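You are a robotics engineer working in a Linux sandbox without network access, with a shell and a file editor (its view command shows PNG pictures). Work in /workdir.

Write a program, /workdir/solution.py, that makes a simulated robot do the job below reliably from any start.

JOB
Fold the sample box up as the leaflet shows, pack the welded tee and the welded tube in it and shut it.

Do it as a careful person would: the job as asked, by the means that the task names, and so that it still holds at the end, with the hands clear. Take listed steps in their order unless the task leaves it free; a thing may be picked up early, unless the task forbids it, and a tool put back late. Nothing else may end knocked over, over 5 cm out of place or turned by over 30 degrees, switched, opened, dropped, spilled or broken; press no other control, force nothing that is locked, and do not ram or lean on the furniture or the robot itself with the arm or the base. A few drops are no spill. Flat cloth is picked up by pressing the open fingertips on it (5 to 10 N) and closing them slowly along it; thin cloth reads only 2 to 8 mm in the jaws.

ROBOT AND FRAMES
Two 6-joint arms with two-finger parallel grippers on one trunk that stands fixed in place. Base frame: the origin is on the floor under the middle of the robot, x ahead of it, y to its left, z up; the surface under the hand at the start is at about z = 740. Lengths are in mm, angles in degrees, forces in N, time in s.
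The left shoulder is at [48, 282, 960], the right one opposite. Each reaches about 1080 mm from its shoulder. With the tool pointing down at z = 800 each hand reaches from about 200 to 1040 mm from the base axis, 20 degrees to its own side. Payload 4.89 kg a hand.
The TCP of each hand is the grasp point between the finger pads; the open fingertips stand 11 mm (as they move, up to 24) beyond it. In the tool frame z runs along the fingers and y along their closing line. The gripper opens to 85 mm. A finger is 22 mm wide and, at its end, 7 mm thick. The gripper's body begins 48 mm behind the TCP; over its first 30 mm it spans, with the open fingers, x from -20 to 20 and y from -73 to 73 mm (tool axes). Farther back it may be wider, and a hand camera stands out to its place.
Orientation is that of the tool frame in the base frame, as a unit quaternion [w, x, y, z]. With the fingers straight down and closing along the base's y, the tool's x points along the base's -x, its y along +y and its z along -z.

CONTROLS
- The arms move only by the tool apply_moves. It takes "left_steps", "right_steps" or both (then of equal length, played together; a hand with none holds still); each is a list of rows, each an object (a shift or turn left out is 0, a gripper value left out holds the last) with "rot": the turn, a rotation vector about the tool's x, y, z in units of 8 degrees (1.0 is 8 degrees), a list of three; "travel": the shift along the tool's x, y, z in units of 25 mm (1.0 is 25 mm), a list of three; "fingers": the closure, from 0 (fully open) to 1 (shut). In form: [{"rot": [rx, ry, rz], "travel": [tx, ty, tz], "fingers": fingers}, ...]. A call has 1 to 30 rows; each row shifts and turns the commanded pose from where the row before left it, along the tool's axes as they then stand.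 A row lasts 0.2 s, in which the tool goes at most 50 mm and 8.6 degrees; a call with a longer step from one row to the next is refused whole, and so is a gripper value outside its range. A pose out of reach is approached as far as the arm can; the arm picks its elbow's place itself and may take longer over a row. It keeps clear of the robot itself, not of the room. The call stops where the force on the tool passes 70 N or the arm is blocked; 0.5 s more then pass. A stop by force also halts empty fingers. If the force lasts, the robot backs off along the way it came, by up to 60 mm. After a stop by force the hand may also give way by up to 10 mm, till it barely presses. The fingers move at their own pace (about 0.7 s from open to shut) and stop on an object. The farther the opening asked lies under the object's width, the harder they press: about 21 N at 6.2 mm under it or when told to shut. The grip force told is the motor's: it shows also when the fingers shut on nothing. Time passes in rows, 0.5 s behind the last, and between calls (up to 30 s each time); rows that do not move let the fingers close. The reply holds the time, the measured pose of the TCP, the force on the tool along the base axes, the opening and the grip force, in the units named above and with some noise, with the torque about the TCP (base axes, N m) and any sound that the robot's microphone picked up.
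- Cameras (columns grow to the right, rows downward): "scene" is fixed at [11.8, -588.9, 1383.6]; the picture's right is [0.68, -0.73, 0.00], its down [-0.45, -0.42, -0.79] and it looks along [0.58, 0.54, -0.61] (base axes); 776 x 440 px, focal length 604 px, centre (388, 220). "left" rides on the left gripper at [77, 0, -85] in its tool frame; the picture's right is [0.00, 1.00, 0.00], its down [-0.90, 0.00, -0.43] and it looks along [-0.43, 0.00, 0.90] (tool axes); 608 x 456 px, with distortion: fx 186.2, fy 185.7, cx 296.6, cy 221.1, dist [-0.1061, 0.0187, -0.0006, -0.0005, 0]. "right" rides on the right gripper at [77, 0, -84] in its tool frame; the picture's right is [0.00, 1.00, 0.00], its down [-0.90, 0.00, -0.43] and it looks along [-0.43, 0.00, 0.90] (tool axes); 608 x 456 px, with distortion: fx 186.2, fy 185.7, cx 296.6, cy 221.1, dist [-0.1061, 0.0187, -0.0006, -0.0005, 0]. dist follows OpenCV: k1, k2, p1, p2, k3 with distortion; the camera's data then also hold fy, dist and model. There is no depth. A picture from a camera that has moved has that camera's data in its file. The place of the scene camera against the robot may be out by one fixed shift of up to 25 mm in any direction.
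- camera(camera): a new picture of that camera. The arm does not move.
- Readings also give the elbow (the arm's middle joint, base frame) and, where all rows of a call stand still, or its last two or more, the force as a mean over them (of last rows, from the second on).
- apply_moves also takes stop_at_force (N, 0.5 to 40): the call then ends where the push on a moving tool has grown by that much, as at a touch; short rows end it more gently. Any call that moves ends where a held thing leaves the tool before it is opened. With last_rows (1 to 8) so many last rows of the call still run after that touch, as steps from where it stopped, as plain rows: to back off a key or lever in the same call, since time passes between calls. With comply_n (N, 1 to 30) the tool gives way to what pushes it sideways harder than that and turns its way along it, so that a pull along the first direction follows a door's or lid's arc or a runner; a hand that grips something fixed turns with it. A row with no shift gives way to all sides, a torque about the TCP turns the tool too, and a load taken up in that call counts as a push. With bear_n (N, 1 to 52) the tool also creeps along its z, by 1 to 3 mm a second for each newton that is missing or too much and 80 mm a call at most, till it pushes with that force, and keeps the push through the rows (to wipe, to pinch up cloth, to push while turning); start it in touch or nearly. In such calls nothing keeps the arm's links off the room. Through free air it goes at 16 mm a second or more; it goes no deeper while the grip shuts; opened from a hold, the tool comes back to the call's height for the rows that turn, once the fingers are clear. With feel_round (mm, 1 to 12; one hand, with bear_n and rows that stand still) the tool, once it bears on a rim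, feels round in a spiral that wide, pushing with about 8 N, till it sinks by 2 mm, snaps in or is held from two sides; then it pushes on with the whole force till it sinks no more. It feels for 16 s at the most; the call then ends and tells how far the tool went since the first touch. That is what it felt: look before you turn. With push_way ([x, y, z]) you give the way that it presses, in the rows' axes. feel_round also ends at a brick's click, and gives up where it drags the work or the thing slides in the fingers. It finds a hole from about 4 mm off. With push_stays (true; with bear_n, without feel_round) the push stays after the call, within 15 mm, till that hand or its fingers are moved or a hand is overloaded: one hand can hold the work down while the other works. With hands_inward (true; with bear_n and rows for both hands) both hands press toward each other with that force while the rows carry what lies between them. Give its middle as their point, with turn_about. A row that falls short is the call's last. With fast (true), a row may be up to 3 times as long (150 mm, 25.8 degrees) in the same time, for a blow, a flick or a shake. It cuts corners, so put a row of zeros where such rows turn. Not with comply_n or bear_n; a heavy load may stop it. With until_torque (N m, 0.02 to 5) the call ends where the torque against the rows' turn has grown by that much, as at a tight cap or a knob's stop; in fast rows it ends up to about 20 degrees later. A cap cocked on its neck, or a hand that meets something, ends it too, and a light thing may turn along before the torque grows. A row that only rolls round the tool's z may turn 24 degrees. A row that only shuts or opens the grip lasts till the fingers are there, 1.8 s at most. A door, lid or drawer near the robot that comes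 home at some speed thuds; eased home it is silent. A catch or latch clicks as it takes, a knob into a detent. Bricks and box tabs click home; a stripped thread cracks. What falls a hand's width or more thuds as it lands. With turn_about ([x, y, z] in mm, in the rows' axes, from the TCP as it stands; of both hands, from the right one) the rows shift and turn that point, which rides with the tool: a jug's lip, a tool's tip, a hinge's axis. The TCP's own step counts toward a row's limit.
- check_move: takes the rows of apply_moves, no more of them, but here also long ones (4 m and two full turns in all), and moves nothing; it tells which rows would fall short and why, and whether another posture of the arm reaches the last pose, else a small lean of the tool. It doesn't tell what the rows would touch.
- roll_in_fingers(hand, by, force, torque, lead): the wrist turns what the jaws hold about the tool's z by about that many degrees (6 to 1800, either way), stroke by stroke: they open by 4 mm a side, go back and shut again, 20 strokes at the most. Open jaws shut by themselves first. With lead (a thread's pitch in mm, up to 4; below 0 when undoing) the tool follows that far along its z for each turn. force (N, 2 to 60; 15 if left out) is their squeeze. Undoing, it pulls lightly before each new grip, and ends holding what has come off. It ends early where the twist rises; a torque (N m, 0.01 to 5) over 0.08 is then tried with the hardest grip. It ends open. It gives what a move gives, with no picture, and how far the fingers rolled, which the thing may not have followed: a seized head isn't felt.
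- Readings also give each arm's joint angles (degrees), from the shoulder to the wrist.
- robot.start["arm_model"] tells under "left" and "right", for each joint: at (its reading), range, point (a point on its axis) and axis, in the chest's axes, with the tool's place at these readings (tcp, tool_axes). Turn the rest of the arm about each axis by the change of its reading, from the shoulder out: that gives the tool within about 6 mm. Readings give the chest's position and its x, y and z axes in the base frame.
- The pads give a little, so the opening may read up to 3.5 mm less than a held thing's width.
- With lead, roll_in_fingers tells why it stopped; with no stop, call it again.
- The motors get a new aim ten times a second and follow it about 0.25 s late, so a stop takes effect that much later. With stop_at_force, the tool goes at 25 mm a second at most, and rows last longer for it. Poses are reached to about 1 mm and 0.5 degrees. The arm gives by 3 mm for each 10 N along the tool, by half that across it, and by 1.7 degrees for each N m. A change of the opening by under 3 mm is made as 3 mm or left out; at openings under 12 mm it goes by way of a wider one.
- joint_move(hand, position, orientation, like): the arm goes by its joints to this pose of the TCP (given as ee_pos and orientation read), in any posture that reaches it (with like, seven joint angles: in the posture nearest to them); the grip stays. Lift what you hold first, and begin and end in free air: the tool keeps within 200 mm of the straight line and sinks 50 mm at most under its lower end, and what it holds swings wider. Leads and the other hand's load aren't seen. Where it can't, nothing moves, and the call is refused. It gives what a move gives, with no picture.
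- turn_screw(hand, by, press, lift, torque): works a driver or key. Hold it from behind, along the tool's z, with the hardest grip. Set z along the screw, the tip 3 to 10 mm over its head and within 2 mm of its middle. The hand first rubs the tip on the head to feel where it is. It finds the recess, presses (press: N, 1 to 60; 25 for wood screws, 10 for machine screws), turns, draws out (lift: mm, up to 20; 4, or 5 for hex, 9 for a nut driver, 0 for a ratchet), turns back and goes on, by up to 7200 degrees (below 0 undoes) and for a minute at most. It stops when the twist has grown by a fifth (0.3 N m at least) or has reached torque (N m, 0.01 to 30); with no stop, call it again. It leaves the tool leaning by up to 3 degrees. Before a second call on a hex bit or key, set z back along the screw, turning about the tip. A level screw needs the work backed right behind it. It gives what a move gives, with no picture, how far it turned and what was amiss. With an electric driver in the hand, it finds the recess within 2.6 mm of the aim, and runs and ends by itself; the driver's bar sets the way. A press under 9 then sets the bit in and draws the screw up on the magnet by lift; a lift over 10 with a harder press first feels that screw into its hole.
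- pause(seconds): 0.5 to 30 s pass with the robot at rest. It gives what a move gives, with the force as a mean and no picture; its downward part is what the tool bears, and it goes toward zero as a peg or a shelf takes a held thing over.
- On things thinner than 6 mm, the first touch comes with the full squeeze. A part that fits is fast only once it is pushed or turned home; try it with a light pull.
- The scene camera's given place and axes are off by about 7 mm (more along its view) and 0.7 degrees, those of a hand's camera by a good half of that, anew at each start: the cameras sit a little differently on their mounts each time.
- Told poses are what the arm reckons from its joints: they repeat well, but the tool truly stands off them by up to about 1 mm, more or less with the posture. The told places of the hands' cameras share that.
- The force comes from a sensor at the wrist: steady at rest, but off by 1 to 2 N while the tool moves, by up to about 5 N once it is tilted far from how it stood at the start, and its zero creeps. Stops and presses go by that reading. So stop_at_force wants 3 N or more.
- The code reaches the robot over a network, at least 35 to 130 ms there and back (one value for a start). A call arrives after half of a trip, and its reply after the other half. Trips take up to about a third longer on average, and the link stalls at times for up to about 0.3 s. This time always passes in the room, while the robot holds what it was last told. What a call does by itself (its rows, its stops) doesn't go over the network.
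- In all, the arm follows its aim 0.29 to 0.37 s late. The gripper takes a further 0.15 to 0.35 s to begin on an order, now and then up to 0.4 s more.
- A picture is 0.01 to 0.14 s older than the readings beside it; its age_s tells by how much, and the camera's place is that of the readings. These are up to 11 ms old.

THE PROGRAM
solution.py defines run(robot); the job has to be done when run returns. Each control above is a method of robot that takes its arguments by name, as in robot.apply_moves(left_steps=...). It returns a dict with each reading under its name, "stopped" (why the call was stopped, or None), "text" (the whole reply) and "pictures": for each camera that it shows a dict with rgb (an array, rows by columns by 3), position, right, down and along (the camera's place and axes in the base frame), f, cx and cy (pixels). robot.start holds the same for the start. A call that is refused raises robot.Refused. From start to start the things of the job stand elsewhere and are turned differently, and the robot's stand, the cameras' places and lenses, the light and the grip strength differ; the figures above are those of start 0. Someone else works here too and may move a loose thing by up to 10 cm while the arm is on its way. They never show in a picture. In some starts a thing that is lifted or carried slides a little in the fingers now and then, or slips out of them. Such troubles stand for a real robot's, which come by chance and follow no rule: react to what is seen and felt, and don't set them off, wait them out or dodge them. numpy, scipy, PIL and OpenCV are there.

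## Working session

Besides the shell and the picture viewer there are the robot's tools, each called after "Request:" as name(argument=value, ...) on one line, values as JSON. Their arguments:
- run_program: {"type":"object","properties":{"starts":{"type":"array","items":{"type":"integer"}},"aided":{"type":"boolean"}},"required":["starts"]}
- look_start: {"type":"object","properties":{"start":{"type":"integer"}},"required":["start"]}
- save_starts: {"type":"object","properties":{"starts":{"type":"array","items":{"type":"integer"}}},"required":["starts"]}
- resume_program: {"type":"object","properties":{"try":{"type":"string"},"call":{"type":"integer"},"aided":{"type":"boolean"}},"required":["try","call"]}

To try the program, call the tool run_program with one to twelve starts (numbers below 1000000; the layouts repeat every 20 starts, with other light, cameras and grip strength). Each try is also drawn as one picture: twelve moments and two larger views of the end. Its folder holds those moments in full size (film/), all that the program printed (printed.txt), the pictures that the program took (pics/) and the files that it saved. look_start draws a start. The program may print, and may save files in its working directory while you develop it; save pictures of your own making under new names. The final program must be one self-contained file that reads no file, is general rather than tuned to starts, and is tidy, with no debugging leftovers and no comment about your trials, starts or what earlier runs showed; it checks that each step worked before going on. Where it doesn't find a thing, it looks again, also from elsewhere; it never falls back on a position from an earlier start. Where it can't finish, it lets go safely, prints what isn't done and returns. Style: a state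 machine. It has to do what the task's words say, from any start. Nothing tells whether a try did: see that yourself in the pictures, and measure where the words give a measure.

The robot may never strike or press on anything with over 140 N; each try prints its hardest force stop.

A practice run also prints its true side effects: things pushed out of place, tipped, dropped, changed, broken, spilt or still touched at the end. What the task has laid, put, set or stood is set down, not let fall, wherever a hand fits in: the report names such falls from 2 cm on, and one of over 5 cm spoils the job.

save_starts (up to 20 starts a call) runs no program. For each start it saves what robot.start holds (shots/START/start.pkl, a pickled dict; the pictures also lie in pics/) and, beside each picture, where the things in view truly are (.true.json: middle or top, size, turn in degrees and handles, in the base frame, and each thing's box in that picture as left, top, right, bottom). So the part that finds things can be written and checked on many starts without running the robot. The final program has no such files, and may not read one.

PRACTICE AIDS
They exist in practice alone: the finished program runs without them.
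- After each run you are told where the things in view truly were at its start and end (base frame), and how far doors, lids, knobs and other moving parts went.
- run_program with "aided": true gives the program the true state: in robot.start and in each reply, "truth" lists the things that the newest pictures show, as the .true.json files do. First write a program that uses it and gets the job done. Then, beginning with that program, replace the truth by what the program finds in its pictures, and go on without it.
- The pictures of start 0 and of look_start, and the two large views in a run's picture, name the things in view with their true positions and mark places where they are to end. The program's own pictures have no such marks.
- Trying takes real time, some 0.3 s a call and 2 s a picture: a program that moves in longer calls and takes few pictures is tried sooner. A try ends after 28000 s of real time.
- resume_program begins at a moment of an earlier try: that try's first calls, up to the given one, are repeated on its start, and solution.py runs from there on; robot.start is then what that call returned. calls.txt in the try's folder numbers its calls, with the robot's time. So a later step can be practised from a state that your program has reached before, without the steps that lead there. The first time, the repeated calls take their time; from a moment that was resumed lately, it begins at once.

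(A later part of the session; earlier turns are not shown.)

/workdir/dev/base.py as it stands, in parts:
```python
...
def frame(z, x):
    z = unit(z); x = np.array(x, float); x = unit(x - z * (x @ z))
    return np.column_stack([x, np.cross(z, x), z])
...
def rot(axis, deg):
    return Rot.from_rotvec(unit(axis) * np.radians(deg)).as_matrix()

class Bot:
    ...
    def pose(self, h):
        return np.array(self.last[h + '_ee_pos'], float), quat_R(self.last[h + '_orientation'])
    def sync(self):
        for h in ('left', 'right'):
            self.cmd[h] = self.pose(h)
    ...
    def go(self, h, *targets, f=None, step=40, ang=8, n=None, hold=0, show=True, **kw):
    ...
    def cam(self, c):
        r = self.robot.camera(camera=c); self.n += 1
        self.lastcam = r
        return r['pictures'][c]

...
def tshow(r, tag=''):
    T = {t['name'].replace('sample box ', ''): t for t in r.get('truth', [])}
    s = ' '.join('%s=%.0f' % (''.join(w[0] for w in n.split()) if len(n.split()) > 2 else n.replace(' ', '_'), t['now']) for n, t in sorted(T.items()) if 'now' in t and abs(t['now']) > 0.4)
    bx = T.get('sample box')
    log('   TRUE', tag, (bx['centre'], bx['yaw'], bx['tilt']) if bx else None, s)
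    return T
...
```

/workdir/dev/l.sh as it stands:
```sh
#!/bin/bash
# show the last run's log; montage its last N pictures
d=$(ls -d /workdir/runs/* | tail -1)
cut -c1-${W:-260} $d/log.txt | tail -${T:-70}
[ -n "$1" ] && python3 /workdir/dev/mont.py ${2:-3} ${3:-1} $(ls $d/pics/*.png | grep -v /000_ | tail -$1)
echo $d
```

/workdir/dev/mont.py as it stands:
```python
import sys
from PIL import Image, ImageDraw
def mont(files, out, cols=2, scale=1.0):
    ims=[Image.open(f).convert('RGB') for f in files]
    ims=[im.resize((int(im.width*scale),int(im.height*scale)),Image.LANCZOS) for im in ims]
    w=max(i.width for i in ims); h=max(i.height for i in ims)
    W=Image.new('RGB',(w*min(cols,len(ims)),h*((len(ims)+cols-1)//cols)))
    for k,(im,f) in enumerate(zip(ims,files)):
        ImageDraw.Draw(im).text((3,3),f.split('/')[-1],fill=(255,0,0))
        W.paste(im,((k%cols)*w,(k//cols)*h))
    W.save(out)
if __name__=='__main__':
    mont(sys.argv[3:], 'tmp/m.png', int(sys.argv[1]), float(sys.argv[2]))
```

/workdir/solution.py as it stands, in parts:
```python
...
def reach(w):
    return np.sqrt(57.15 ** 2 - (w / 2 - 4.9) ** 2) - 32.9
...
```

View /workdir/tmp/m.png

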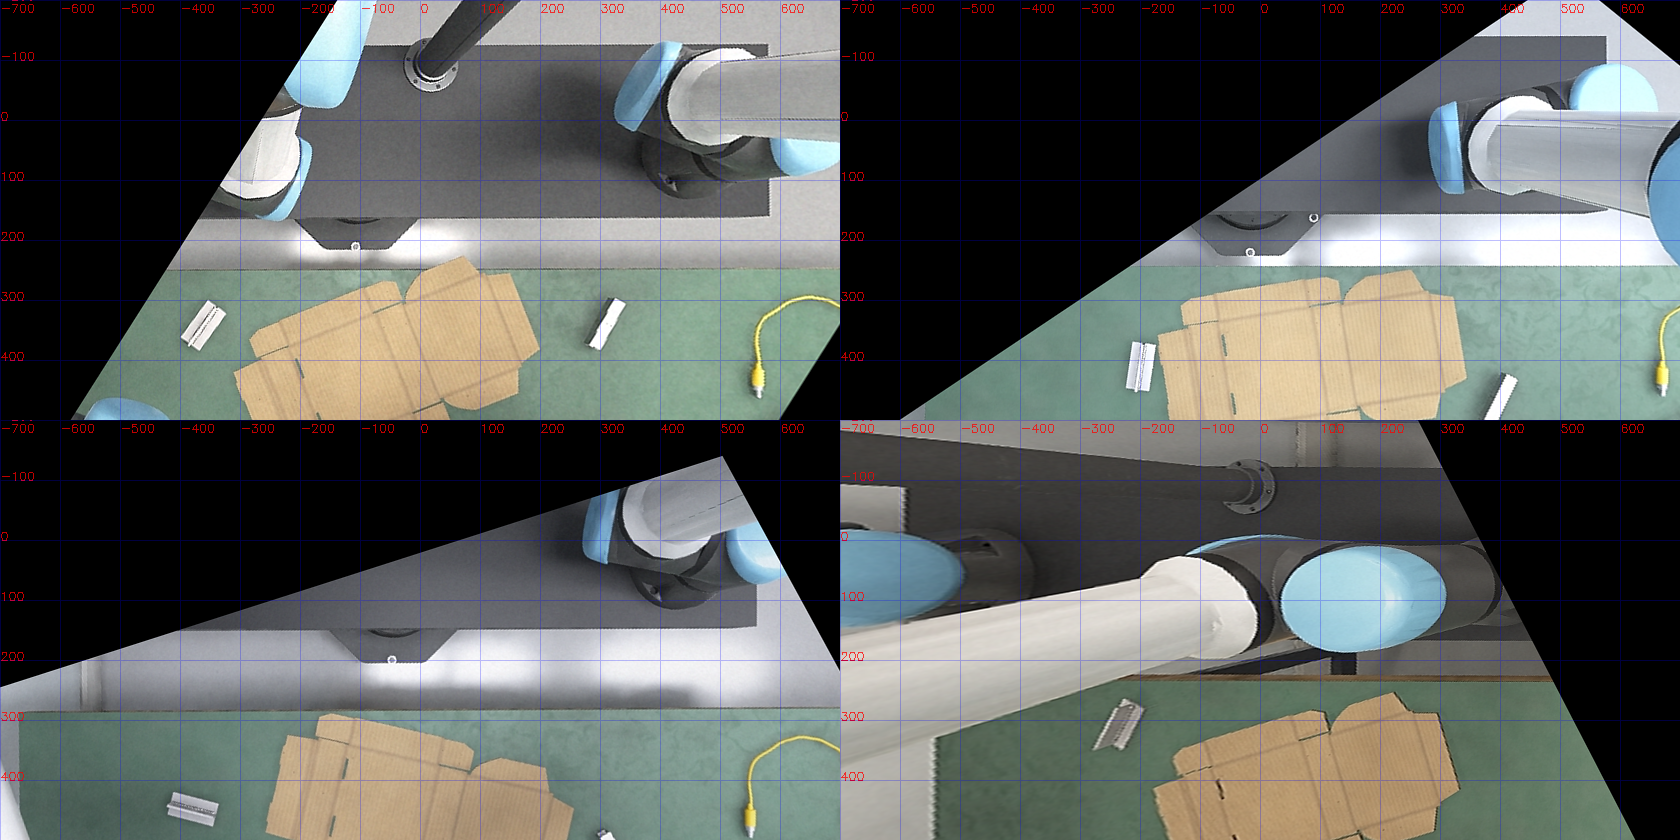

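```bash
cd /workdir; cat > dev/e7.py <<'EOF'
def run(robot):
    b = Bot(robot)
    T = tshow(robot.start)
    Rb = rot([0,0,1], T['sample box']['yaw'])
    C = np.array(T['sample box']['centre'], float); C[2] = 740
    W = lambda x, y, z: C + Rb @ [x, y, z]
    RL = Rb @ rot([1,0,0], -30) @ frame([0,0,-1],[0,1,0])
    ol = RL @ [11, 0, 10.5]
    pw = [float(v) for v in RL.T @ [0, 0, -1]]
    b.go('left', (W(0, 35, 100) - ol, RL), (W(0, 35, 8) - ol, RL), f=0)
    b.go('left', (b.cmd['left'][0], RL), hold=3, bear_n=40, push_stays=True, push_way=pw)
    RR = Rb @ frame([0,0,-1],[0,-1,0])
    for s in (-1, 1):
        off = RR.T @ Rb @ [-s * 6.5, 0, -24]
        P = lambda x, z: (W(s * x, -20, z) - RR @ off, RR)
        b.cur = lambda h: Rb.T @ (b.pose('right')[0] + b.pose('right')[1] @ off - C)
        way = [float(v) for v in RR.T @ Rb @ [-s, 0, 0]]
        b.go('right', P(146, 100), P(146, 10), f=1)
        b.go('right', P(146, -0.5), step=3, hold=2)
        b.cam('right')
        b.go('right', P(140, -0.5), step=3, hold=2)
        b.go('right', b.cmd['right'], hold=3, bear_n=17, push_way=way, push_stays=True)
        A = lambda a: Rb @ [s * 49.5 * np.cos(np.radians(a)), 0, 49.5 * np.sin(np.radians(a))]
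        for a in (0, 10, 20, 30):
            p = b.cmd['right'][0]
            b.go('right', *[(p + A(a + k) - A(a), RR) for k in (2, 4, 6, 8, 10)], bear_n=17, push_way=way, push_stays=True)
            if abs(b.last['right_wrist_force'][0]) < 5: break
        b.sync()
        p = b.cmd['right'][0]
        b.go('right', (p + Rb @ [s * 25, 0, 0], RR), step=5)
        b.cam('right'); tshow(b.lastcam)
        b.go('right', P(146, 100))
EOF
cat dev/base.py dev/e7.py > solution.py
```

```text
(no output)
```

Request:
run_program(starts=[1], aided=true)

```text
start 1: the program ran to its end; ended at 39 s after 23 calls; force stops 0; side effects: lab box is still touched; picture: runs/012_start1/film.png
truly, at the start (base frame, mm): sample box middle [491.0, 70.0, 741.0], turned 0.0 degrees; welded tee middle [471.0, -298.0, 750.0], turned 55.0 degrees; sample box inside top [491.0, 72.0, 743.0], turned 0.0 degrees; welded tube middle [393.0, 436.0, 750.0], turned -96.0 degrees; sample box lid flap middle [489.0, 374.0, 741.0], turned to 0.0 degrees (shut 90.0, open 0.0); sample box inner wall middle [492.0, -91.0, 741.0], turned to 0.0 degrees (shut 90.0, open 0.0); sample box wall top middle [492.0, -64.0, 741.0], turned to -0.0 degrees (shut 90.0, open 0.0); sample box right front ear middle [608.0, -36.0, 741.0], turned to -0.0 degrees (shut 90.0, open 0.0); sample box front wall middle [492.0, -36.0, 741.0], turned to -0.0 degrees (shut 90.0, open 0.0); sample box right lid wing middle [596.0, 281.0, 741.0], turned to 0.0 degrees (shut 90.0, open 0.0); sample box lid middle [490.0, 278.0, 741.0], turned to 0.0 degrees (shut 90.0, open 0.0); leaflet middle [762.0, 90.0, 873.0], turned -91.0 degrees; sample box right side middle [607.0, 71.0, 741.0],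 turned to 0.0 degrees (shut 90.0, open 0.0); sample box left front ear middle [376.0, -38.0, 741.0], turned to -0.0 degrees (shut 90.0, open 0.0); sample box left lid wing middle [384.0, 280.0, 741.0], turned to 0.0 degrees (shut 90.0, open 0.0); sample box right back ear middle [606.0, 177.0, 741.0], turned to 0.0 degrees (shut 90.0, open 0.0)
truly, at the end (base frame, mm): sample box middle [495.0, 71.0, 741.0], turned 1.0 degrees; welded tee middle [471.0, -298.0, 750.0], turned 55.0 degrees; sample box inside top [495.0, 72.0, 743.0], turned 1.0 degrees; welded tube middle [393.0, 436.0, 750.0], turned -96.0 degrees; sample box back wall middle [493.0, 177.0, 741.0], turned to 0.2 degrees (shut 90.0, open 0.0); sample box left side middle [380.0, 69.0, 748.0], turned to 16.2 degrees (shut 90.0, open 0.0); sample box right side middle [611.0, 72.0, 741.0], turned to 0.1 degrees (shut 90.0, open 0.0); leaflet middle [762.0, 90.0, 873.0], turned -91.0 degrees; sample box front wall middle [496.0, -36.0, 742.0], turned to 0.0 degrees (shut 90.0, open 0.0); sample box left back ear middle [378.0, 175.0, 748.0], turned to 0.1 degrees (shut 90.0, open 0.0); sample box right back ear middle [609.0, 178.0, 742.0], turned to 0.1 degrees (shut 90.0, open 0.0); sample box right front ear middle [612.0, -35.0, 742.0], turned to -0.0 degrees (shut 90.0, open 0.0); sample box wall top middle [497.0, -63.0, 742.0], turned to -0.0 degrees (shut 90.0, open 0.0); sample box lid middle [492.0, 278.0, 742.0], turned to -0.2 degrees (shut 90.0, open 0.0); sample box left front ear middle [381.0, -38.0, 748.0], turned to -0.0 degrees (shut 90.0, open 0.0); sample box inner wall middle [497.0, -91.0, 742.0], turned to -0.0 degrees (shut 90.0, open 0.0)
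truly, parts that move: sample box lid flap turns from 90 (shut) to 0 (open) degrees: 0 at the start, 0 to 0 on the way, 0 at the end; sample box inner wall turns from 90 (shut) to 0 (open) degrees: 0 at the start, 0 to 0 on the way, -0 at the end; sample box wall top turns from 90 (shut) to 0 (open) degrees: -0 at the start, -0 to -0 on the way, -0 at the end; sample box right front ear turns from 90 (shut) to 0 (open) degrees: -0 at the start, -0 to -0 on the way, -0 at the end; sample box front wall turns from 90 (shut) to 0 (open) degrees: -0 at the start, -0 to -0 on the way, 0 at the end; sample box right lid wing turns from 90 (shut) to 0 (open) degrees: 0 at the start, 0 to 0 on the way, -0 at the end; sample box lid turns from 90 (shut) to 0 (open) degrees: 0 at the start, -0.2 to 0 on the way, -0.2 at the end; sample box right side turns from 90 (shut) to 0 (open) degrees: 0 at the start, 0 to 0.1 on the way, 0.1 at the end
```

```bash
cd /workdir; T=90 W=190 dev/l.sh 3
```

```text
   TRUE  ([491.0, 70.0, 741.0], 0.0, 0) 
#1 l p 491.5 100.4 763.2 F 0.5 -0.3 0.5 w 85 oF -0.2 -0.1 -0.1 |  @491,70,741/0/0 
#2 l p 491.5 100.5 756.9 F -6.6 -1.3 37.5 w 86 oF 0.1 0.0 0.3 |  @491,70,741/0/0 
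#3 r p -145.7 -19.8 9.8 F 0.4 0.2 0.5 w 0 oF -6.7 -1.6 40.3 |  @491,70,741/0/0 
#4 r p -146.2 -20.0 0.1 F 0.4 0.0 0.4 w 0 oF -6.5 -1.3 40.6 |  @491,70,741/0/0 
#6 r p -140.4 -20.1 -0.1 F -1.4 0.2 2.4 w 0 oF -6.2 -1.5 40.2 |  @491,70,741/0/0 
#7 r p -137.9 -20.2 -0.2 F -12.8 0.2 4.8 w 0 oF -4.2 -1.1 39.1 |  @492,70,741/0/0 
#8 r p -135.1 -21.0 6.5 F -13.1 -0.9 -1.2 w 0 oF -0.4 -1.1 38.2 | ls=7.9 @494,71,741/1/0 
#9 r p -132.0 -20.9 15.0 F -14.6 -0.9 0.0 w 0 oF 0.6 -0.6 39.9 | ls=18.2 @495,71,741/1/0 
#10 r p -128.0 -21.0 23.8 F -13.2 -1.6 1.7 w 0 oF 1.3 -0.3 39.6 | ls=29.6 @495,71,741/1/0 
#11 r p -122.2 -20.8 31.9 F -12.1 -0.5 4.4 w 0 oF 1.7 -0.5 39.5 | ls=41.4 @495,71,741/1/0 
#12 r p -141.1 -20.2 31.6 F 1.0 -0.1 0.1 w 0 oF 0.8 -0.3 40.3 | ls=16.2 @495,71,741/1/0 
   TRUE  ([495.0, 71.0, 741.0], 1.0, 0) left_side=16
#14 r p -141.2 -19.3 99.5 F 0.4 0.0 -0.3 w 0 oF 1.2 0.0 40.4 | ls=16.2 @495,71,741/1/0 
#15 r p 152.0 -20.8 14.1 F 0.4 0.2 -0.1 w 0 oF 0.8 -0.5 40.4 | ls=16.2 @495,71,741/1/0 
#16 r p 152.1 -20.3 4.0 F 0.2 0.0 0.4 w 0 oF 0.4 -0.4 40.1 | ls=16.2 @495,71,741/1/0 
#18 r p 145.8 -20.3 3.5 F 0.9 -0.2 0.0 w 0 oF 0.8 -0.5 40.2 | ls=16.2 @495,71,741/1/0 
#19 r p 131.2 -19.8 3.4 F 0.5 0.1 0.0 w 0 oF 0.8 -0.2 40.3 | ls=16.2 @495,71,741/1/0 
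#20 r p 108.1 -20.9 11.3 F 0.6 0.1 -0.2 w 0 oF 0.6 -0.6 40.2 | ls=16.2 @495,71,741/1/0 
#21 r p 130.9 -20.3 11.8 F -0.2 -0.2 -0.2 w 0 oF 0.5 -0.3 40.4 | ls=16.2 @495,71,741/1/0 
   TRUE  ([495.0, 71.0, 741.0], 1.0, 0) left_side=16
#23 r p 143.7 -19.5 100.3 F 0.1 0.0 -0.6 w 0 oF 0.7 -0.2 40.1 | ls=16.2 @495,71,741/1/0 
/workdir/runs/012_start1
```

```bash
cd /workdir
cat > dev/core.py <<'EOF'
import numpy as np
import cv2
from scipy.spatial.transform import Rotation

TABLE = 740.0
UP = np.array([0.0, 0.0, 1.0])


def unit(v):
    v = np.asarray(v, float)
    return v / np.linalg.norm(v)


def turn(axis, degrees):
    return Rotation.from_rotvec(unit(axis) * np.radians(degrees)).as_matrix()


def rotvec(R):
    return np.degrees(Rotation.from_matrix(R).as_rotvec())


def sind(a):
    return np.sin(np.radians(a))


def cosd(a):
    return np.cos(np.radians(a))


def finger_reach(width):
    """How far the fingertips stand beyond the TCP at this opening."""
    return np.sqrt(57.15 ** 2 - (width / 2 - 4.9) ** 2) - 32.9


class Trouble(Exception):
    """A step did not work."""


class Rig:
    """The robot's link, with the latest readings."""

    def __init__(self, robot):
        self.robot = robot
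        self.reading = robot.start
        self.hands = {name: Hand(self, name) for name in ('left', 'right')}

    def play(self, rows, **options):
        """Runs rows ({hand: rows}) together; tells why they were stopped, if they were."""
        count = max(len(r) for r in rows.values())
        parts = -(-count // 30)
        size = -(-count // parts)
        for i in range(0, count, size):
            steps = {h.name + '_steps': (r + [{}] * (count - len(r)))[i:i + size] for h, r in rows.items()}
            self.reading = self.robot.apply_moves(**steps, **options)
            if self.reading['stopped']:
                break
        return self.reading['stopped']

    def picture(self, camera):
        return self.robot.camera(camera=camera)['pictures'][camera]


class Hand:
    """One arm; keeps the pose that it was last told to take."""

    def __init__(self, rig, name):
        self.rig, self.name = rig, name
        self.p, self.R = self.pose()
        self.width = 85.0

    def read(self, what):
        return np.array(self.rig.reading[self.name + '_' + what], float)

    def pose(self):
        return self.read('ee_pos'), Rotation.from_quat(np.roll(self.read('orientation'), -1)).as_matrix()

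    def force(self):
        return self.read('wrist_force')

    def rows(self, poses, step, width=None, spin=7.0):
        rows = []
        for p, R in poses:
            shift, twist = p - self.p, rotvec(self.R.T @ R)
            n = int(max(1, np.ceil(np.linalg.norm(shift) / step), np.ceil(np.linalg.norm(twist) / spin)))
            for i in range(n):
                axes = self.R @ Rotation.from_rotvec(np.radians(twist) * i / n).as_matrix()
                rows.append({'travel': (axes.T @ shift / n / 25).tolist(), 'rot': (twist / n / 8).tolist()})
            self.p, self.R = np.array(p, float), R
        if width is not None:
            self.width = width
            rows[0]['fingers'] = float(np.clip(1 - width / 85, 0, 1))
        return rows

    def move(self, *poses, step=8.0, width=None, rest=0, **options):
        """Goes through the poses; may touch things."""
        stopped = self.rig.play({self: self.rows(poses or [(self.p, self.R)], step, width) + [{}] * rest}, **options)
        if stopped or 'bear_n' in options:
            self.p = self.pose()[0]
        return stopped

    def fly(self, *poses, step=35.0, width=None):
        """Goes through free air, and makes up for what the arm is off at the end."""
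        for _ in range(3):
            stopped = self.move(*poses, step=step, width=width)
            p, R = self.pose()
            if not stopped and np.linalg.norm(p - self.p) < 1.5 and np.linalg.norm(rotvec(R.T @ self.R)) < 0.7:
                return
            self.p, self.R = p, R
            if stopped:
                break
            poses, width = poses[-1:], None
        raise Trouble('the %s arm did not get where it should (%s)' % (self.name, stopped))

    def bear(self, force, way, *poses, step=8.0):
        """Pushes along a way of the base frame with a force, through the poses and after them."""
        return self.move(*poses, step=step, rest=0 if poses else 3, bear_n=force, push_stays=True,
                         push_way=(self.R.T @ unit(way)).tolist())
EOF
cat > dev/dbg.py <<'EOF'


# ---------------------------------------------------------------- development aids
import os, time, pickle, json
LOG = open('log.txt', 'w')
def log(*a):
    print(*a, file=LOG); LOG.flush()
SHORT = {'left side': 'LS', 'right side': 'RS', 'front wall': 'FW', 'back wall': 'BW', 'wall top': 'top', 'inner wall': 'in', 'lid': 'lid', 'lid flap': 'flap',
         'left lid wing': 'LW', 'right lid wing': 'RW', 'left front ear': 'lfe', 'right front ear': 'rfe', 'left back ear': 'lbe', 'right back ear': 'rbe'}
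class D:
    n = 0; T = {}; quiet = False; frame = None; off = {}
def fmt(v): return ' '.join('%.1f' % x for x in v)
def truth_line(r):
    T = {t['name'].replace('sample box ', ''): t for t in r.get('truth') or []}
    D.T.update(T)
    s = ' '.join('%s=%.0f' % (SHORT[n], t['now']) for n, t in sorted(T.items()) if n in SHORT and abs(t['now']) > 1.5)
    bx = T.get('sample box')
    if bx: s += ' @%d,%d,%d/%d/%d' % (*bx['centre'], bx['yaw'], bx['tilt'])
    return s
class Spy:
    def __init__(self, robot):
        self._r = robot; self.start = robot.start; self.Refused = robot.Refused
        log('start', truth_line(robot.start))
    def __getattr__(self, name):
        f = getattr(self._r, name)
        def call(**kw):
            r = f(**kw); D.n += 1
            s = truth_line(r)
            if name == 'apply_moves':
                extra = [l[:90] for l in r['text'].split('\n') if not l.startswith(('left', 'right', 't:', 'chest', 'hardest', 'stops so'))]
                h = 'left' if 'left_steps' in kw else 'right'; o = 'left' if h == 'right' else 'right'
                p = np.array(r[h + '_ee_pos']); R = Rotation.from_quat(np.roll(r[h + '_orientation'], -1)).as_matrix()
                p = p + R @ [0, 0, finger_reach(r[h + '_gripper_width'])]
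                F, G = np.array(r[h + '_wrist_force']), np.array(r[o + '_wrist_force'])
                if D.frame is not None:
                    C, A = D.frame(); p = A.T @ (p - C); F = A.T @ F; G = A.T @ G
                if not D.quiet or extra:
                    log('#%d %.0fs %s tip %s F %s w%.0f oF %s | %s %s' % (D.n, r['t'], h[0], fmt(p), fmt(F), r[h + '_gripper_width'], fmt(G), s, extra or ''))
            elif name == 'camera':
                if s: log('#%d cam %s | %s' % (D.n, kw['camera'], s))
            elif name != 'check_move':
                log('#%d %s | %s' % (D.n, name, s))
            return r
        return call
EOF
cat > dev/x.py <<'EOF'


class Box:
    def __init__(self, C, yaw):
        self.set(C, yaw)
    def set(self, C, yaw):
        self.C = np.array([C[0], C[1], TABLE]); self.A = turn(UP, yaw); self.yaw = yaw
    def at(self, *p): return self.C + self.A @ np.array(p, float)
    def way(self, *v): return self.A @ np.array(v, float)
    def tool(self, cam, lean=(0, 0)):
        """Fingers down, camera toward the bearing `cam` (degrees from X), the wrist leaning by (toward X, toward Y) degrees."""
        x = np.array([cosd(cam), sind(cam), 0]); R = np.column_stack([x, np.cross(-UP, x), -UP])
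        a = np.hypot(*lean)
        if a: R = turn([-lean[1], lean[0], 0], a) @ R
        return self.A @ R
    def pose(self, R, p, w=0, off=(0, 0, 0)):
        return self.at(*p) - R @ (np.array(off, float) + [0, 0, finger_reach(w)]), R

def truebox(box):
    t = D.T['sample box']; box.set(t['centre'], t['yaw'])

def hold(h, box, x, y, side, force=40, lean=30):
    R = box.tool(90 * side, (0, side * lean))
    P = lambda z: box.pose(R, (x, y, z), 85, (11, 0, 0))
    h.fly(P(110), P(8), width=85)
    h.bear(force, -UP)
def unhold(h):
    h.move((h.p + [0, 0, 20], h.R), step=5)
    h.p = h.pose()[0]
    h.fly((h.p + [0, 0, 90], h.R))

def scoop(h, box, hinge, out, length, R, top=40, force=17):
    """hinge: point (x, y) of the crease, out: unit (x, y) from it toward the edge."""
    o = np.array([out[0], out[1], 0.]); H = np.array([hinge[0], hinge[1], 0.])
    P = lambda r, z: box.pose(R, H + o * (r + 6.5) + UP * z)
    h.fly(P(length + 6, 100), P(length + 6, 8), width=0)
    h.move(P(length + 6, -0.7), P(length - 1, -0.7), step=3)
    way = -box.way(*o)
    h.bear(force, way)
    A = lambda a: box.way(*(o * length * cosd(a) + UP * length * sind(a)))
    p = h.p
    h.bear(force, way, *[(p + A(a) - A(0), R) for a in np.arange(2, top + 1, 2)])
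    h.move((h.p - way * 25, R), step=5)
    h.p = h.pose()[0]
EOF
cat > dev/e8.py <<'EOF'
def run(robot):
    rig = Rig(Spy(robot)); L, Rr = rig.hands['left'], rig.hands['right']
    box = Box((0, 0), 0); truebox(box); D.frame = lambda: (box.C, box.A)
    hold(L, box, 20, 35, 1)
    R = box.tool(-90)
    scoop(Rr, box, (-91.5, -20), (-1, 0), 49.5, R)
    rig.picture('right'); truebox(box)
    def arc(a):
        r = 40
        x = -91.5 - r * cosd(a) - 1.5 * sind(a); z = 1.5 + r * sind(a) - 1.5 * cosd(a)
        if a < 90: return box.pose(R, (-91.5 - 49.5 * cosd(a) - 1.5 - 7.5, -20, max(z - 8, 1)))
        return box.pose(R, (x - 6.5, -20, z))
    Rr.fly(box.pose(R, (-155, -20, 20)), box.pose(R, (-155, -20, 2)))
    a0 = 15
    for top in (70, 90, 110, 130, 145, 160):
        Rr.move(*[arc(a) for a in np.arange(a0, top + 1, 5)], rest=2)
        a0 = max(15, top * 0.5 - 15)
        Rr.move(*[arc(a) for a in np.arange(top, a0 - 1, -5)])
        if top in (90, 160):
            rig.robot.pause(seconds=10); rig.picture('right')
EOF
cat > dev/mk.sh <<'EOF'
cd /workdir; cat dev/core.py dev/dbg.py dev/x.py dev/$1.py > solution.py; python3 -m py_compile solution.py
EOF
chmod +x dev/mk.sh; dev/mk.sh e8
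```

```text
(no output)
```

Request:
run_program(starts=[1], aided=true)

```text
start 1: the program ran to its end; ended at 96 s after 25 calls; force stops 0; side effects: lab box is still touched; picture: runs/013_start1/film.png
truly, at the start (base frame, mm): sample box middle [491.0, 70.0, 741.0], turned 0.0 degrees; welded tee middle [471.0, -298.0, 750.0], turned 55.0 degrees; sample box inside top [491.0, 72.0, 743.0], turned 0.0 degrees; welded tube middle [393.0, 436.0, 750.0], turned -96.0 degrees; sample box lid flap middle [489.0, 374.0, 741.0], turned to 0.0 degrees (shut 90.0, open 0.0); sample box inner wall middle [492.0, -91.0, 741.0], turned to 0.0 degrees (shut 90.0, open 0.0); sample box wall top middle [492.0, -64.0, 741.0], turned to -0.0 degrees (shut 90.0, open 0.0); sample box right front ear middle [608.0, -36.0, 741.0], turned to -0.0 degrees (shut 90.0, open 0.0); sample box front wall middle [492.0, -36.0, 741.0], turned to -0.0 degrees (shut 90.0, open 0.0); sample box right lid wing middle [596.0, 281.0, 741.0], turned to 0.0 degrees (shut 90.0, open 0.0); sample box lid middle [490.0, 278.0, 741.0], turned to 0.0 degrees (shut 90.0, open 0.0); leaflet middle [762.0, 90.0, 873.0], turned -91.0 degrees; sample box right side middle [607.0, 71.0, 741.0], turned to 0.0 degrees (shut 90.0, open 0.0); sample box left front ear middle [376.0, -38.0, 741.0], turned to -0.0 degrees (shut 90.0, open 0.0); sample box left lid wing middle [384.0, 280.0, 741.0], turned to 0.0 degrees (shut 90.0, open 0.0); sample box right back ear middle [606.0, 177.0, 741.0], turned to 0.0 degrees (shut 90.0, open 0.0)
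truly, at the end (base frame, mm): sample box middle [495.0, 71.0, 741.0], turned 1.0 degrees; welded tee middle [471.0, -298.0, 750.0], turned 55.0 degrees; sample box inside top [495.0, 72.0, 743.0], turned 1.0 degrees; welded tube middle [393.0, 436.0, 750.0], turned -96.0 degrees; sample box left side middle [400.0, 70.0, 766.0], turned to 82.5 degrees (shut 90.0, open 0.0); sample box back wall middle [493.0, 177.0, 741.0], turned to 0.2 degrees (shut 90.0, open 0.0); sample box left front ear middle [395.0, -37.0, 765.0], turned to -12.3 degrees (shut 90.0, open 0.0); sample box right side middle [611.0, 72.0, 742.0], turned to 0.2 degrees (shut 90.0, open 0.0); sample box right back ear middle [609.0, 178.0, 742.0], turned to 0.2 degrees (shut 90.0, open 0.0); sample box left back ear middle [393.0, 175.0, 765.0], turned to -12.3 degrees (shut 90.0, open 0.0); sample box front wall middle [496.0, -36.0, 742.0], turned to -0.0 degrees (shut 90.0, open 0.0); sample box wall top middle [496.0, -64.0, 742.0], turned to -0.0 degrees (shut 90.0, open 0.0); sample box right front ear middle [612.0, -36.0, 742.0], turned to -0.0 degrees (shut 90.0, open 0.0); sample box lid middle [492.0, 278.0, 742.0], turned to -0.2 degrees (shut 90.0, open 0.0); sample box inner wall middle [496.0, -91.0, 742.0], turned to -0.0 degrees (shut 90.0, open 0.0); sample box right lid wing middle [598.0, 282.0, 742.0], turned to -0.0 degrees (shut 90.0, open 0.0)
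truly, parts that move: sample box lid flap turns from 90 (shut) to 0 (open) degrees: 0 at the start, 0 to 0 on the way, 0 at the end; sample box inner wall turns from 90 (shut) to 0 (open) degrees: 0 at the start, 0 to 0 on the way, -0 at the end; sample box wall top turns from 90 (shut) to 0 (open) degrees: -0 at the start, -0 to -0 on the way, -0 at the end; sample box right front ear turns from 90 (shut) to 0 (open) degrees: -0 at the start, -0 to -0 on the way, -0 at the end; sample box front wall turns from 90 (shut) to 0 (open) degrees: -0 at the start, -0 to -0 on the way, -0 at the end; sample box right lid wing turns from 90 (shut) to 0 (open) degrees: 0 at the start, 0 to 0 on the way, -0 at the end; sample box lid turns from 90 (shut) to 0 (open) degrees: 0 at the start, -0.2 to 0 on the way, -0.2 at the end; sample box right side turns from 90 (shut) to 0 (open) degrees: 0 at the start, 0 to 0.2 on the way, 0.2 at the end
```

```bash
cd /workdir; T=90 W=190 dev/l.sh 3
```

```text
start  @491,70,741/0/0
#1 4s l tip 20.4 25.5 13.3 F 0.2 -0.5 0.4 w85 oF 0.0 0.2 -0.1 |  @491,70,741/0/0 
#2 6s l tip 20.4 25.4 8.4 F -6.8 -1.0 38.7 w86 oF 0.4 0.2 0.2 |  @491,70,741/0/0 
#3 10s r tip -154.7 -19.7 8.1 F 0.6 0.4 0.7 w0 oF -7.8 -1.3 41.9 |  @491,70,741/0/0 
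#4 12s r tip -147.6 -19.9 -0.0 F -0.9 -0.2 1.2 w0 oF -7.3 -1.0 41.5 |  @491,70,741/0/0 
#5 13s r tip -144.7 -20.2 0.1 F -13.4 -0.3 4.8 w0 oF -5.2 -1.1 40.5 |  @492,70,741/0/0 
#6 18s r tip -130.0 -20.6 31.7 F -12.4 -2.9 4.6 w0 oF -0.7 -0.5 39.7 | LS=41 @494,70,741/1/0 
#7 20s r tip -149.5 -20.4 31.2 F 0.5 -0.5 0.3 w0 oF -1.4 -0.6 40.0 | LS=16 @494,70,741/1/0 
#8 cam right | LS=16 @494,70,741/1/0
#9 21s r tip -155.0 -20.2 2.2 F -0.0 -0.2 0.5 w0 oF -1.5 -0.9 40.5 | LS=16 @494,70,741/1/0 
#10 25s r tip -118.6 -19.5 31.6 F -4.4 0.2 1.9 w0 oF -0.5 -1.0 39.6 | LS=75 @494,70,741/1/0 
#11 28s r tip -147.0 -20.0 5.9 F 0.6 -0.1 0.3 w0 oF -0.7 -1.1 40.1 | LS=37 @494,70,741/1/0 
#12 32s r tip -100.2 -19.5 41.7 F -3.0 -0.4 -1.1 w0 oF -0.9 -0.7 39.9 | LS=96 @494,70,741/1/0 
#13 36s r tip -143.2 -19.9 12.4 F 0.4 -0.0 0.1 w0 oF -0.8 -0.8 40.0 | LS=49 @494,71,741/1/0 
#14 pause | LS=49 @494,71,741/1/0
#15 cam right | LS=49 @494,71,741/1/0
#16 51s r tip -86.6 -19.9 39.6 F -3.0 -0.4 0.3 w0 oF -0.5 -1.0 39.6 | LS=111 @494,71,741/1/0 
#17 55s r tip -138.0 -20.6 18.0 F 0.5 0.3 0.2 w0 oF -0.8 -0.5 39.9 | LS=58 @494,71,741/1/0 
#18 60s r tip -74.3 -19.6 33.5 F -3.4 0.9 0.4 w0 oF -0.6 -0.9 39.7 | LS=128 @494,71,741/1/0 
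#19 65s r tip -132.3 -19.6 23.2 F 0.8 -0.0 0.1 w0 oF -1.1 -0.8 39.9 | LS=68 @494,71,741/1/0 
#20 70s r tip -67.1 -19.5 27.2 F -6.1 -2.2 4.9 w0 oF -0.3 -0.9 39.5 | lbe=-10 lfe=-10 LS=140 @494,71,741/1/0 
#21 75s r tip -125.1 -19.6 27.6 F 0.6 -0.1 0.0 w0 oF -0.6 -0.7 40.2 | LS=76 @495,71,741/1/0 
#22 80s r tip -63.2 -19.4 22.6 F -8.3 -1.7 11.6 w0 oF 0.3 -0.9 39.2 | lbe=-28 lfe=-28 LS=147 @495,71,741/1/0 
#23 85s r tip -121.5 -19.6 28.7 F 0.6 -0.1 0.0 w0 oF -0.6 -0.4 39.5 | lbe=-12 lfe=-12 LS=82 @495,71,741/1/0 
#24 pause | lbe=-12 lfe=-12 LS=82 @495,71,741/1/0
#25 cam right | lbe=-12 lfe=-12 LS=82 @495,71,741/1/0
/workdir/runs/013_start1
```

```bash
cd /workdir && cat dev/core.py && cat dev/dbg.py && cat dev/x.py && cat dev/e8.py && cat dev/mk.sh dev/l.sh
```

```text
import numpy as np
import cv2
from scipy.spatial.transform import Rotation

TABLE = 740.0
UP = np.array([0.0, 0.0, 1.0])


def unit(v):
    v = np.asarray(v, float)
    return v / np.linalg.norm(v)


def turn(axis, degrees):
    return Rotation.from_rotvec(unit(axis) * np.radians(degrees)).as_matrix()


def rotvec(R):
    return np.degrees(Rotation.from_matrix(R).as_rotvec())


def sind(a):
    return np.sin(np.radians(a))


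def cosd(a):
    return np.cos(np.radians(a))


def finger_reach(width):
    """How far the fingertips stand beyond the TCP at this opening."""
    return np.sqrt(57.15 ** 2 - (width / 2 - 4.9) ** 2) - 32.9


class Trouble(Exception):
    """A step did not work."""


class Rig:
    """The robot's link, with the latest readings."""

    def __init__(self, robot):
        self.robot = robot
        self.reading = robot.start
        self.hands = {name: Hand(self, name) for name in ('left', 'right')}

    def play(self, rows, **options):
        """Runs rows ({hand: rows}) together; tells why they were stopped, if they were."""
        count = max(len(r) for r in rows.values())
        parts = -(-count // 30)
        size = -(-count // parts)
        for i in range(0, count, size):
            steps = {h.name + '_steps': (r + [{}] * (count - len(r)))[i:i + size] for h, r in rows.items()}
            self.reading = self.robot.apply_moves(**steps, **options)
            if self.reading['stopped']:
                break
        return self.reading['stopped']

    def picture(self, camera):
        return self.robot.camera(camera=camera)['pictures'][camera]


class Hand:
    """One arm; keeps the pose that it was last told to take."""

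    def __init__(self, rig, name):
        self.rig, self.name = rig, name
        self.p, self.R = self.pose()
        self.width = 85.0

    def read(self, what):
        return np.array(self.rig.reading[self.name + '_' + what], float)

    def pose(self):
        return self.read('ee_pos'), Rotation.from_quat(np.roll(self.read('orientation'), -1)).as_matrix()

    def force(self):
        return self.read('wrist_force')

    def rows(self, poses, step, width=None, spin=7.0):
        rows = []
        for p, R in poses:
            shift, twist = p - self.p, rotvec(self.R.T @ R)
            n = int(max(1, np.ceil(np.linalg.norm(shift) / step), np.ceil(np.linalg.norm(twist) / spin)))
            for i in range(n):
                axes = self.R @ Rotation.from_rotvec(np.radians(twist) * i / n).as_matrix()
                rows.append({'travel': (axes.T @ shift / n / 25).tolist(), 'rot': (twist / n / 8).tolist()})
            self.p, self.R = np.array(p, float), R
        if width is not None:
            self.width = width
            rows[0]['fingers'] = float(np.clip(1 - width / 85, 0, 1))
        return rows

    def move(self, *poses, step=8.0, width=None, rest=0, **options):
        """Goes through the poses; may touch things."""
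        stopped = self.rig.play({self: self.rows(poses or [(self.p, self.R)], step, width) + [{}] * rest}, **options)
        if stopped or 'bear_n' in options:
            self.p = self.pose()[0]
        return stopped

    def fly(self, *poses, step=35.0, width=None):
        """Goes through free air, and makes up for what the arm is off at the end."""
        for _ in range(3):
            stopped = self.move(*poses, step=step, width=width)
            p, R = self.pose()
            if not stopped and np.linalg.norm(p - self.p) < 1.5 and np.linalg.norm(rotvec(R.T @ self.R)) < 0.7:
                return
            self.p, self.R = p, R
            if stopped:
                break
            poses, width = poses[-1:], None
        raise Trouble('the %s arm did not get where it should (%s)' % (self.name, stopped))

    def bear(self, force, way, *poses, step=8.0):
        """Pushes along a way of the base frame with a force, through the poses and after them."""
        return self.move(*poses, step=step, rest=0 if poses else 3, bear_n=force, push_stays=True,
                         push_way=(self.R.T @ unit(way)).tolist())


# ---------------------------------------------------------------- development aids
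import os, time, pickle, json
LOG = open('log.txt', 'w')
def log(*a):
    print(*a, file=LOG); LOG.flush()
SHORT = {'left side': 'LS', 'right side': 'RS', 'front wall': 'FW', 'back wall': 'BW', 'wall top': 'top', 'inner wall': 'in', 'lid': 'lid', 'lid flap': 'flap',
         'left lid wing': 'LW', 'right lid wing': 'RW', 'left front ear': 'lfe', 'right front ear': 'rfe', 'left back ear': 'lbe', 'right back ear': 'rbe'}
class D:
    n = 0; T = {}; quiet = False; frame = None; off = {}
def fmt(v): return ' '.join('%.1f' % x for x in v)
def truth_line(r):
    T = {t['name'].replace('sample box ', ''): t for t in r.get('truth') or []}
    D.T.update(T)
    s = ' '.join('%s=%.0f' % (SHORT[n], t['now']) for n, t in sorted(T.items()) if n in SHORT and abs(t['now']) > 1.5)
    bx = T.get('sample box')
    if bx: s += ' @%d,%d,%d/%d/%d' % (*bx['centre'], bx['yaw'], bx['tilt'])
    return s
class Spy:
    def __init__(self, robot):
        self._r = robot; self.start = robot.start; self.Refused = robot.Refused
        log('start', truth_line(robot.start))
    def __getattr__(self, name):
        f = getattr(self._r, name)
        def call(**kw):
            r = f(**kw); D.n += 1
            s = truth_line(r)
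            if name == 'apply_moves':
                extra = [l[:90] for l in r['text'].split('\n') if not l.startswith(('left', 'right', 't:', 'chest', 'hardest', 'stops so'))]
                h = 'left' if 'left_steps' in kw else 'right'; o = 'left' if h == 'right' else 'right'
                p = np.array(r[h + '_ee_pos']); R = Rotation.from_quat(np.roll(r[h + '_orientation'], -1)).as_matrix()
                p = p + R @ [0, 0, finger_reach(r[h + '_gripper_width'])]
                F, G = np.array(r[h + '_wrist_force']), np.array(r[o + '_wrist_force'])
                if D.frame is not None:
                    C, A = D.frame(); p = A.T @ (p - C); F = A.T @ F; G = A.T @ G
                if not D.quiet or extra:
                    log('#%d %.0fs %s tip %s F %s w%.0f oF %s | %s %s' % (D.n, r['t'], h[0], fmt(p), fmt(F), r[h + '_gripper_width'], fmt(G), s, extra or ''))
            elif name == 'camera':
                if s: log('#%d cam %s | %s' % (D.n, kw['camera'], s))
            elif name != 'check_move':
                log('#%d %s | %s' % (D.n, name, s))
            return r
        return call


class Box:
    def __init__(self, C, yaw):
        self.set(C, yaw)
    def set(self, C, yaw):
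        self.C = np.array([C[0], C[1], TABLE]); self.A = turn(UP, yaw); self.yaw = yaw
    def at(self, *p): return self.C + self.A @ np.array(p, float)
    def way(self, *v): return self.A @ np.array(v, float)
    def tool(self, cam, lean=(0, 0)):
        """Fingers down, camera toward the bearing `cam` (degrees from X), the wrist leaning by (toward X, toward Y) degrees."""
        x = np.array([cosd(cam), sind(cam), 0]); R = np.column_stack([x, np.cross(-UP, x), -UP])
        a = np.hypot(*lean)
        if a: R = turn([-lean[1], lean[0], 0], a) @ R
        return self.A @ R
    def pose(self, R, p, w=0, off=(0, 0, 0)):
        return self.at(*p) - R @ (np.array(off, float) + [0, 0, finger_reach(w)]), R

def truebox(box):
    t = D.T['sample box']; box.set(t['centre'], t['yaw'])

def hold(h, box, x, y, side, force=40, lean=30):
    R = box.tool(90 * side, (0, side * lean))
    P = lambda z: box.pose(R, (x, y, z), 85, (11, 0, 0))
    h.fly(P(110), P(8), width=85)
    h.bear(force, -UP)
def unhold(h):
    h.move((h.p + [0, 0, 20], h.R), step=5)
    h.p = h.pose()[0]
    h.fly((h.p + [0, 0, 90], h.R))

def scoop(h, box, hinge, out, length, R, top=40, force=17):
    """hinge: point (x, y) of the crease, out: unit (x, y) from it toward the edge."""
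    o = np.array([out[0], out[1], 0.]); H = np.array([hinge[0], hinge[1], 0.])
    P = lambda r, z: box.pose(R, H + o * (r + 6.5) + UP * z)
    h.fly(P(length + 6, 100), P(length + 6, 8), width=0)
    h.move(P(length + 6, -0.7), P(length - 1, -0.7), step=3)
    way = -box.way(*o)
    h.bear(force, way)
    A = lambda a: box.way(*(o * length * cosd(a) + UP * length * sind(a)))
    p = h.p
    h.bear(force, way, *[(p + A(a) - A(0), R) for a in np.arange(2, top + 1, 2)])
    h.move((h.p - way * 25, R), step=5)
    h.p = h.pose()[0]
def run(robot):
    rig = Rig(Spy(robot)); L, Rr = rig.hands['left'], rig.hands['right']
    box = Box((0, 0), 0); truebox(box); D.frame = lambda: (box.C, box.A)
    hold(L, box, 20, 35, 1)
    R = box.tool(-90)
    scoop(Rr, box, (-91.5, -20), (-1, 0), 49.5, R)
    rig.picture('right'); truebox(box)
    def arc(a):
        r = 40
        x = -91.5 - r * cosd(a) - 1.5 * sind(a); z = 1.5 + r * sind(a) - 1.5 * cosd(a)
        if a < 90: return box.pose(R, (-91.5 - 49.5 * cosd(a) - 1.5 - 7.5, -20, max(z - 8, 1)))
        return box.pose(R, (x - 6.5, -20, z))
    Rr.fly(box.pose(R, (-155, -20, 20)), box.pose(R, (-155, -20, 2)))
    a0 = 15
    for top in (70, 90, 110, 130, 145, 160):
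        Rr.move(*[arc(a) for a in np.arange(a0, top + 1, 5)], rest=2)
        a0 = max(15, top * 0.5 - 15)
        Rr.move(*[arc(a) for a in np.arange(top, a0 - 1, -5)])
        if top in (90, 160):
            rig.robot.pause(seconds=10); rig.picture('right')
cd /workdir; cat dev/core.py dev/dbg.py dev/x.py dev/$1.py > solution.py; python3 -m py_compile solution.py
#!/bin/bash
# show the last run's log; montage its last N pictures
d=$(ls -d /workdir/runs/* | tail -1)
cut -c1-${W:-260} $d/log.txt | tail -${T:-70}
[ -n "$1" ] && python3 /workdir/dev/mont.py ${2:-3} ${3:-1} $(ls $d/pics/*.png | grep -v /000_ | tail -$1)
echo $d
```

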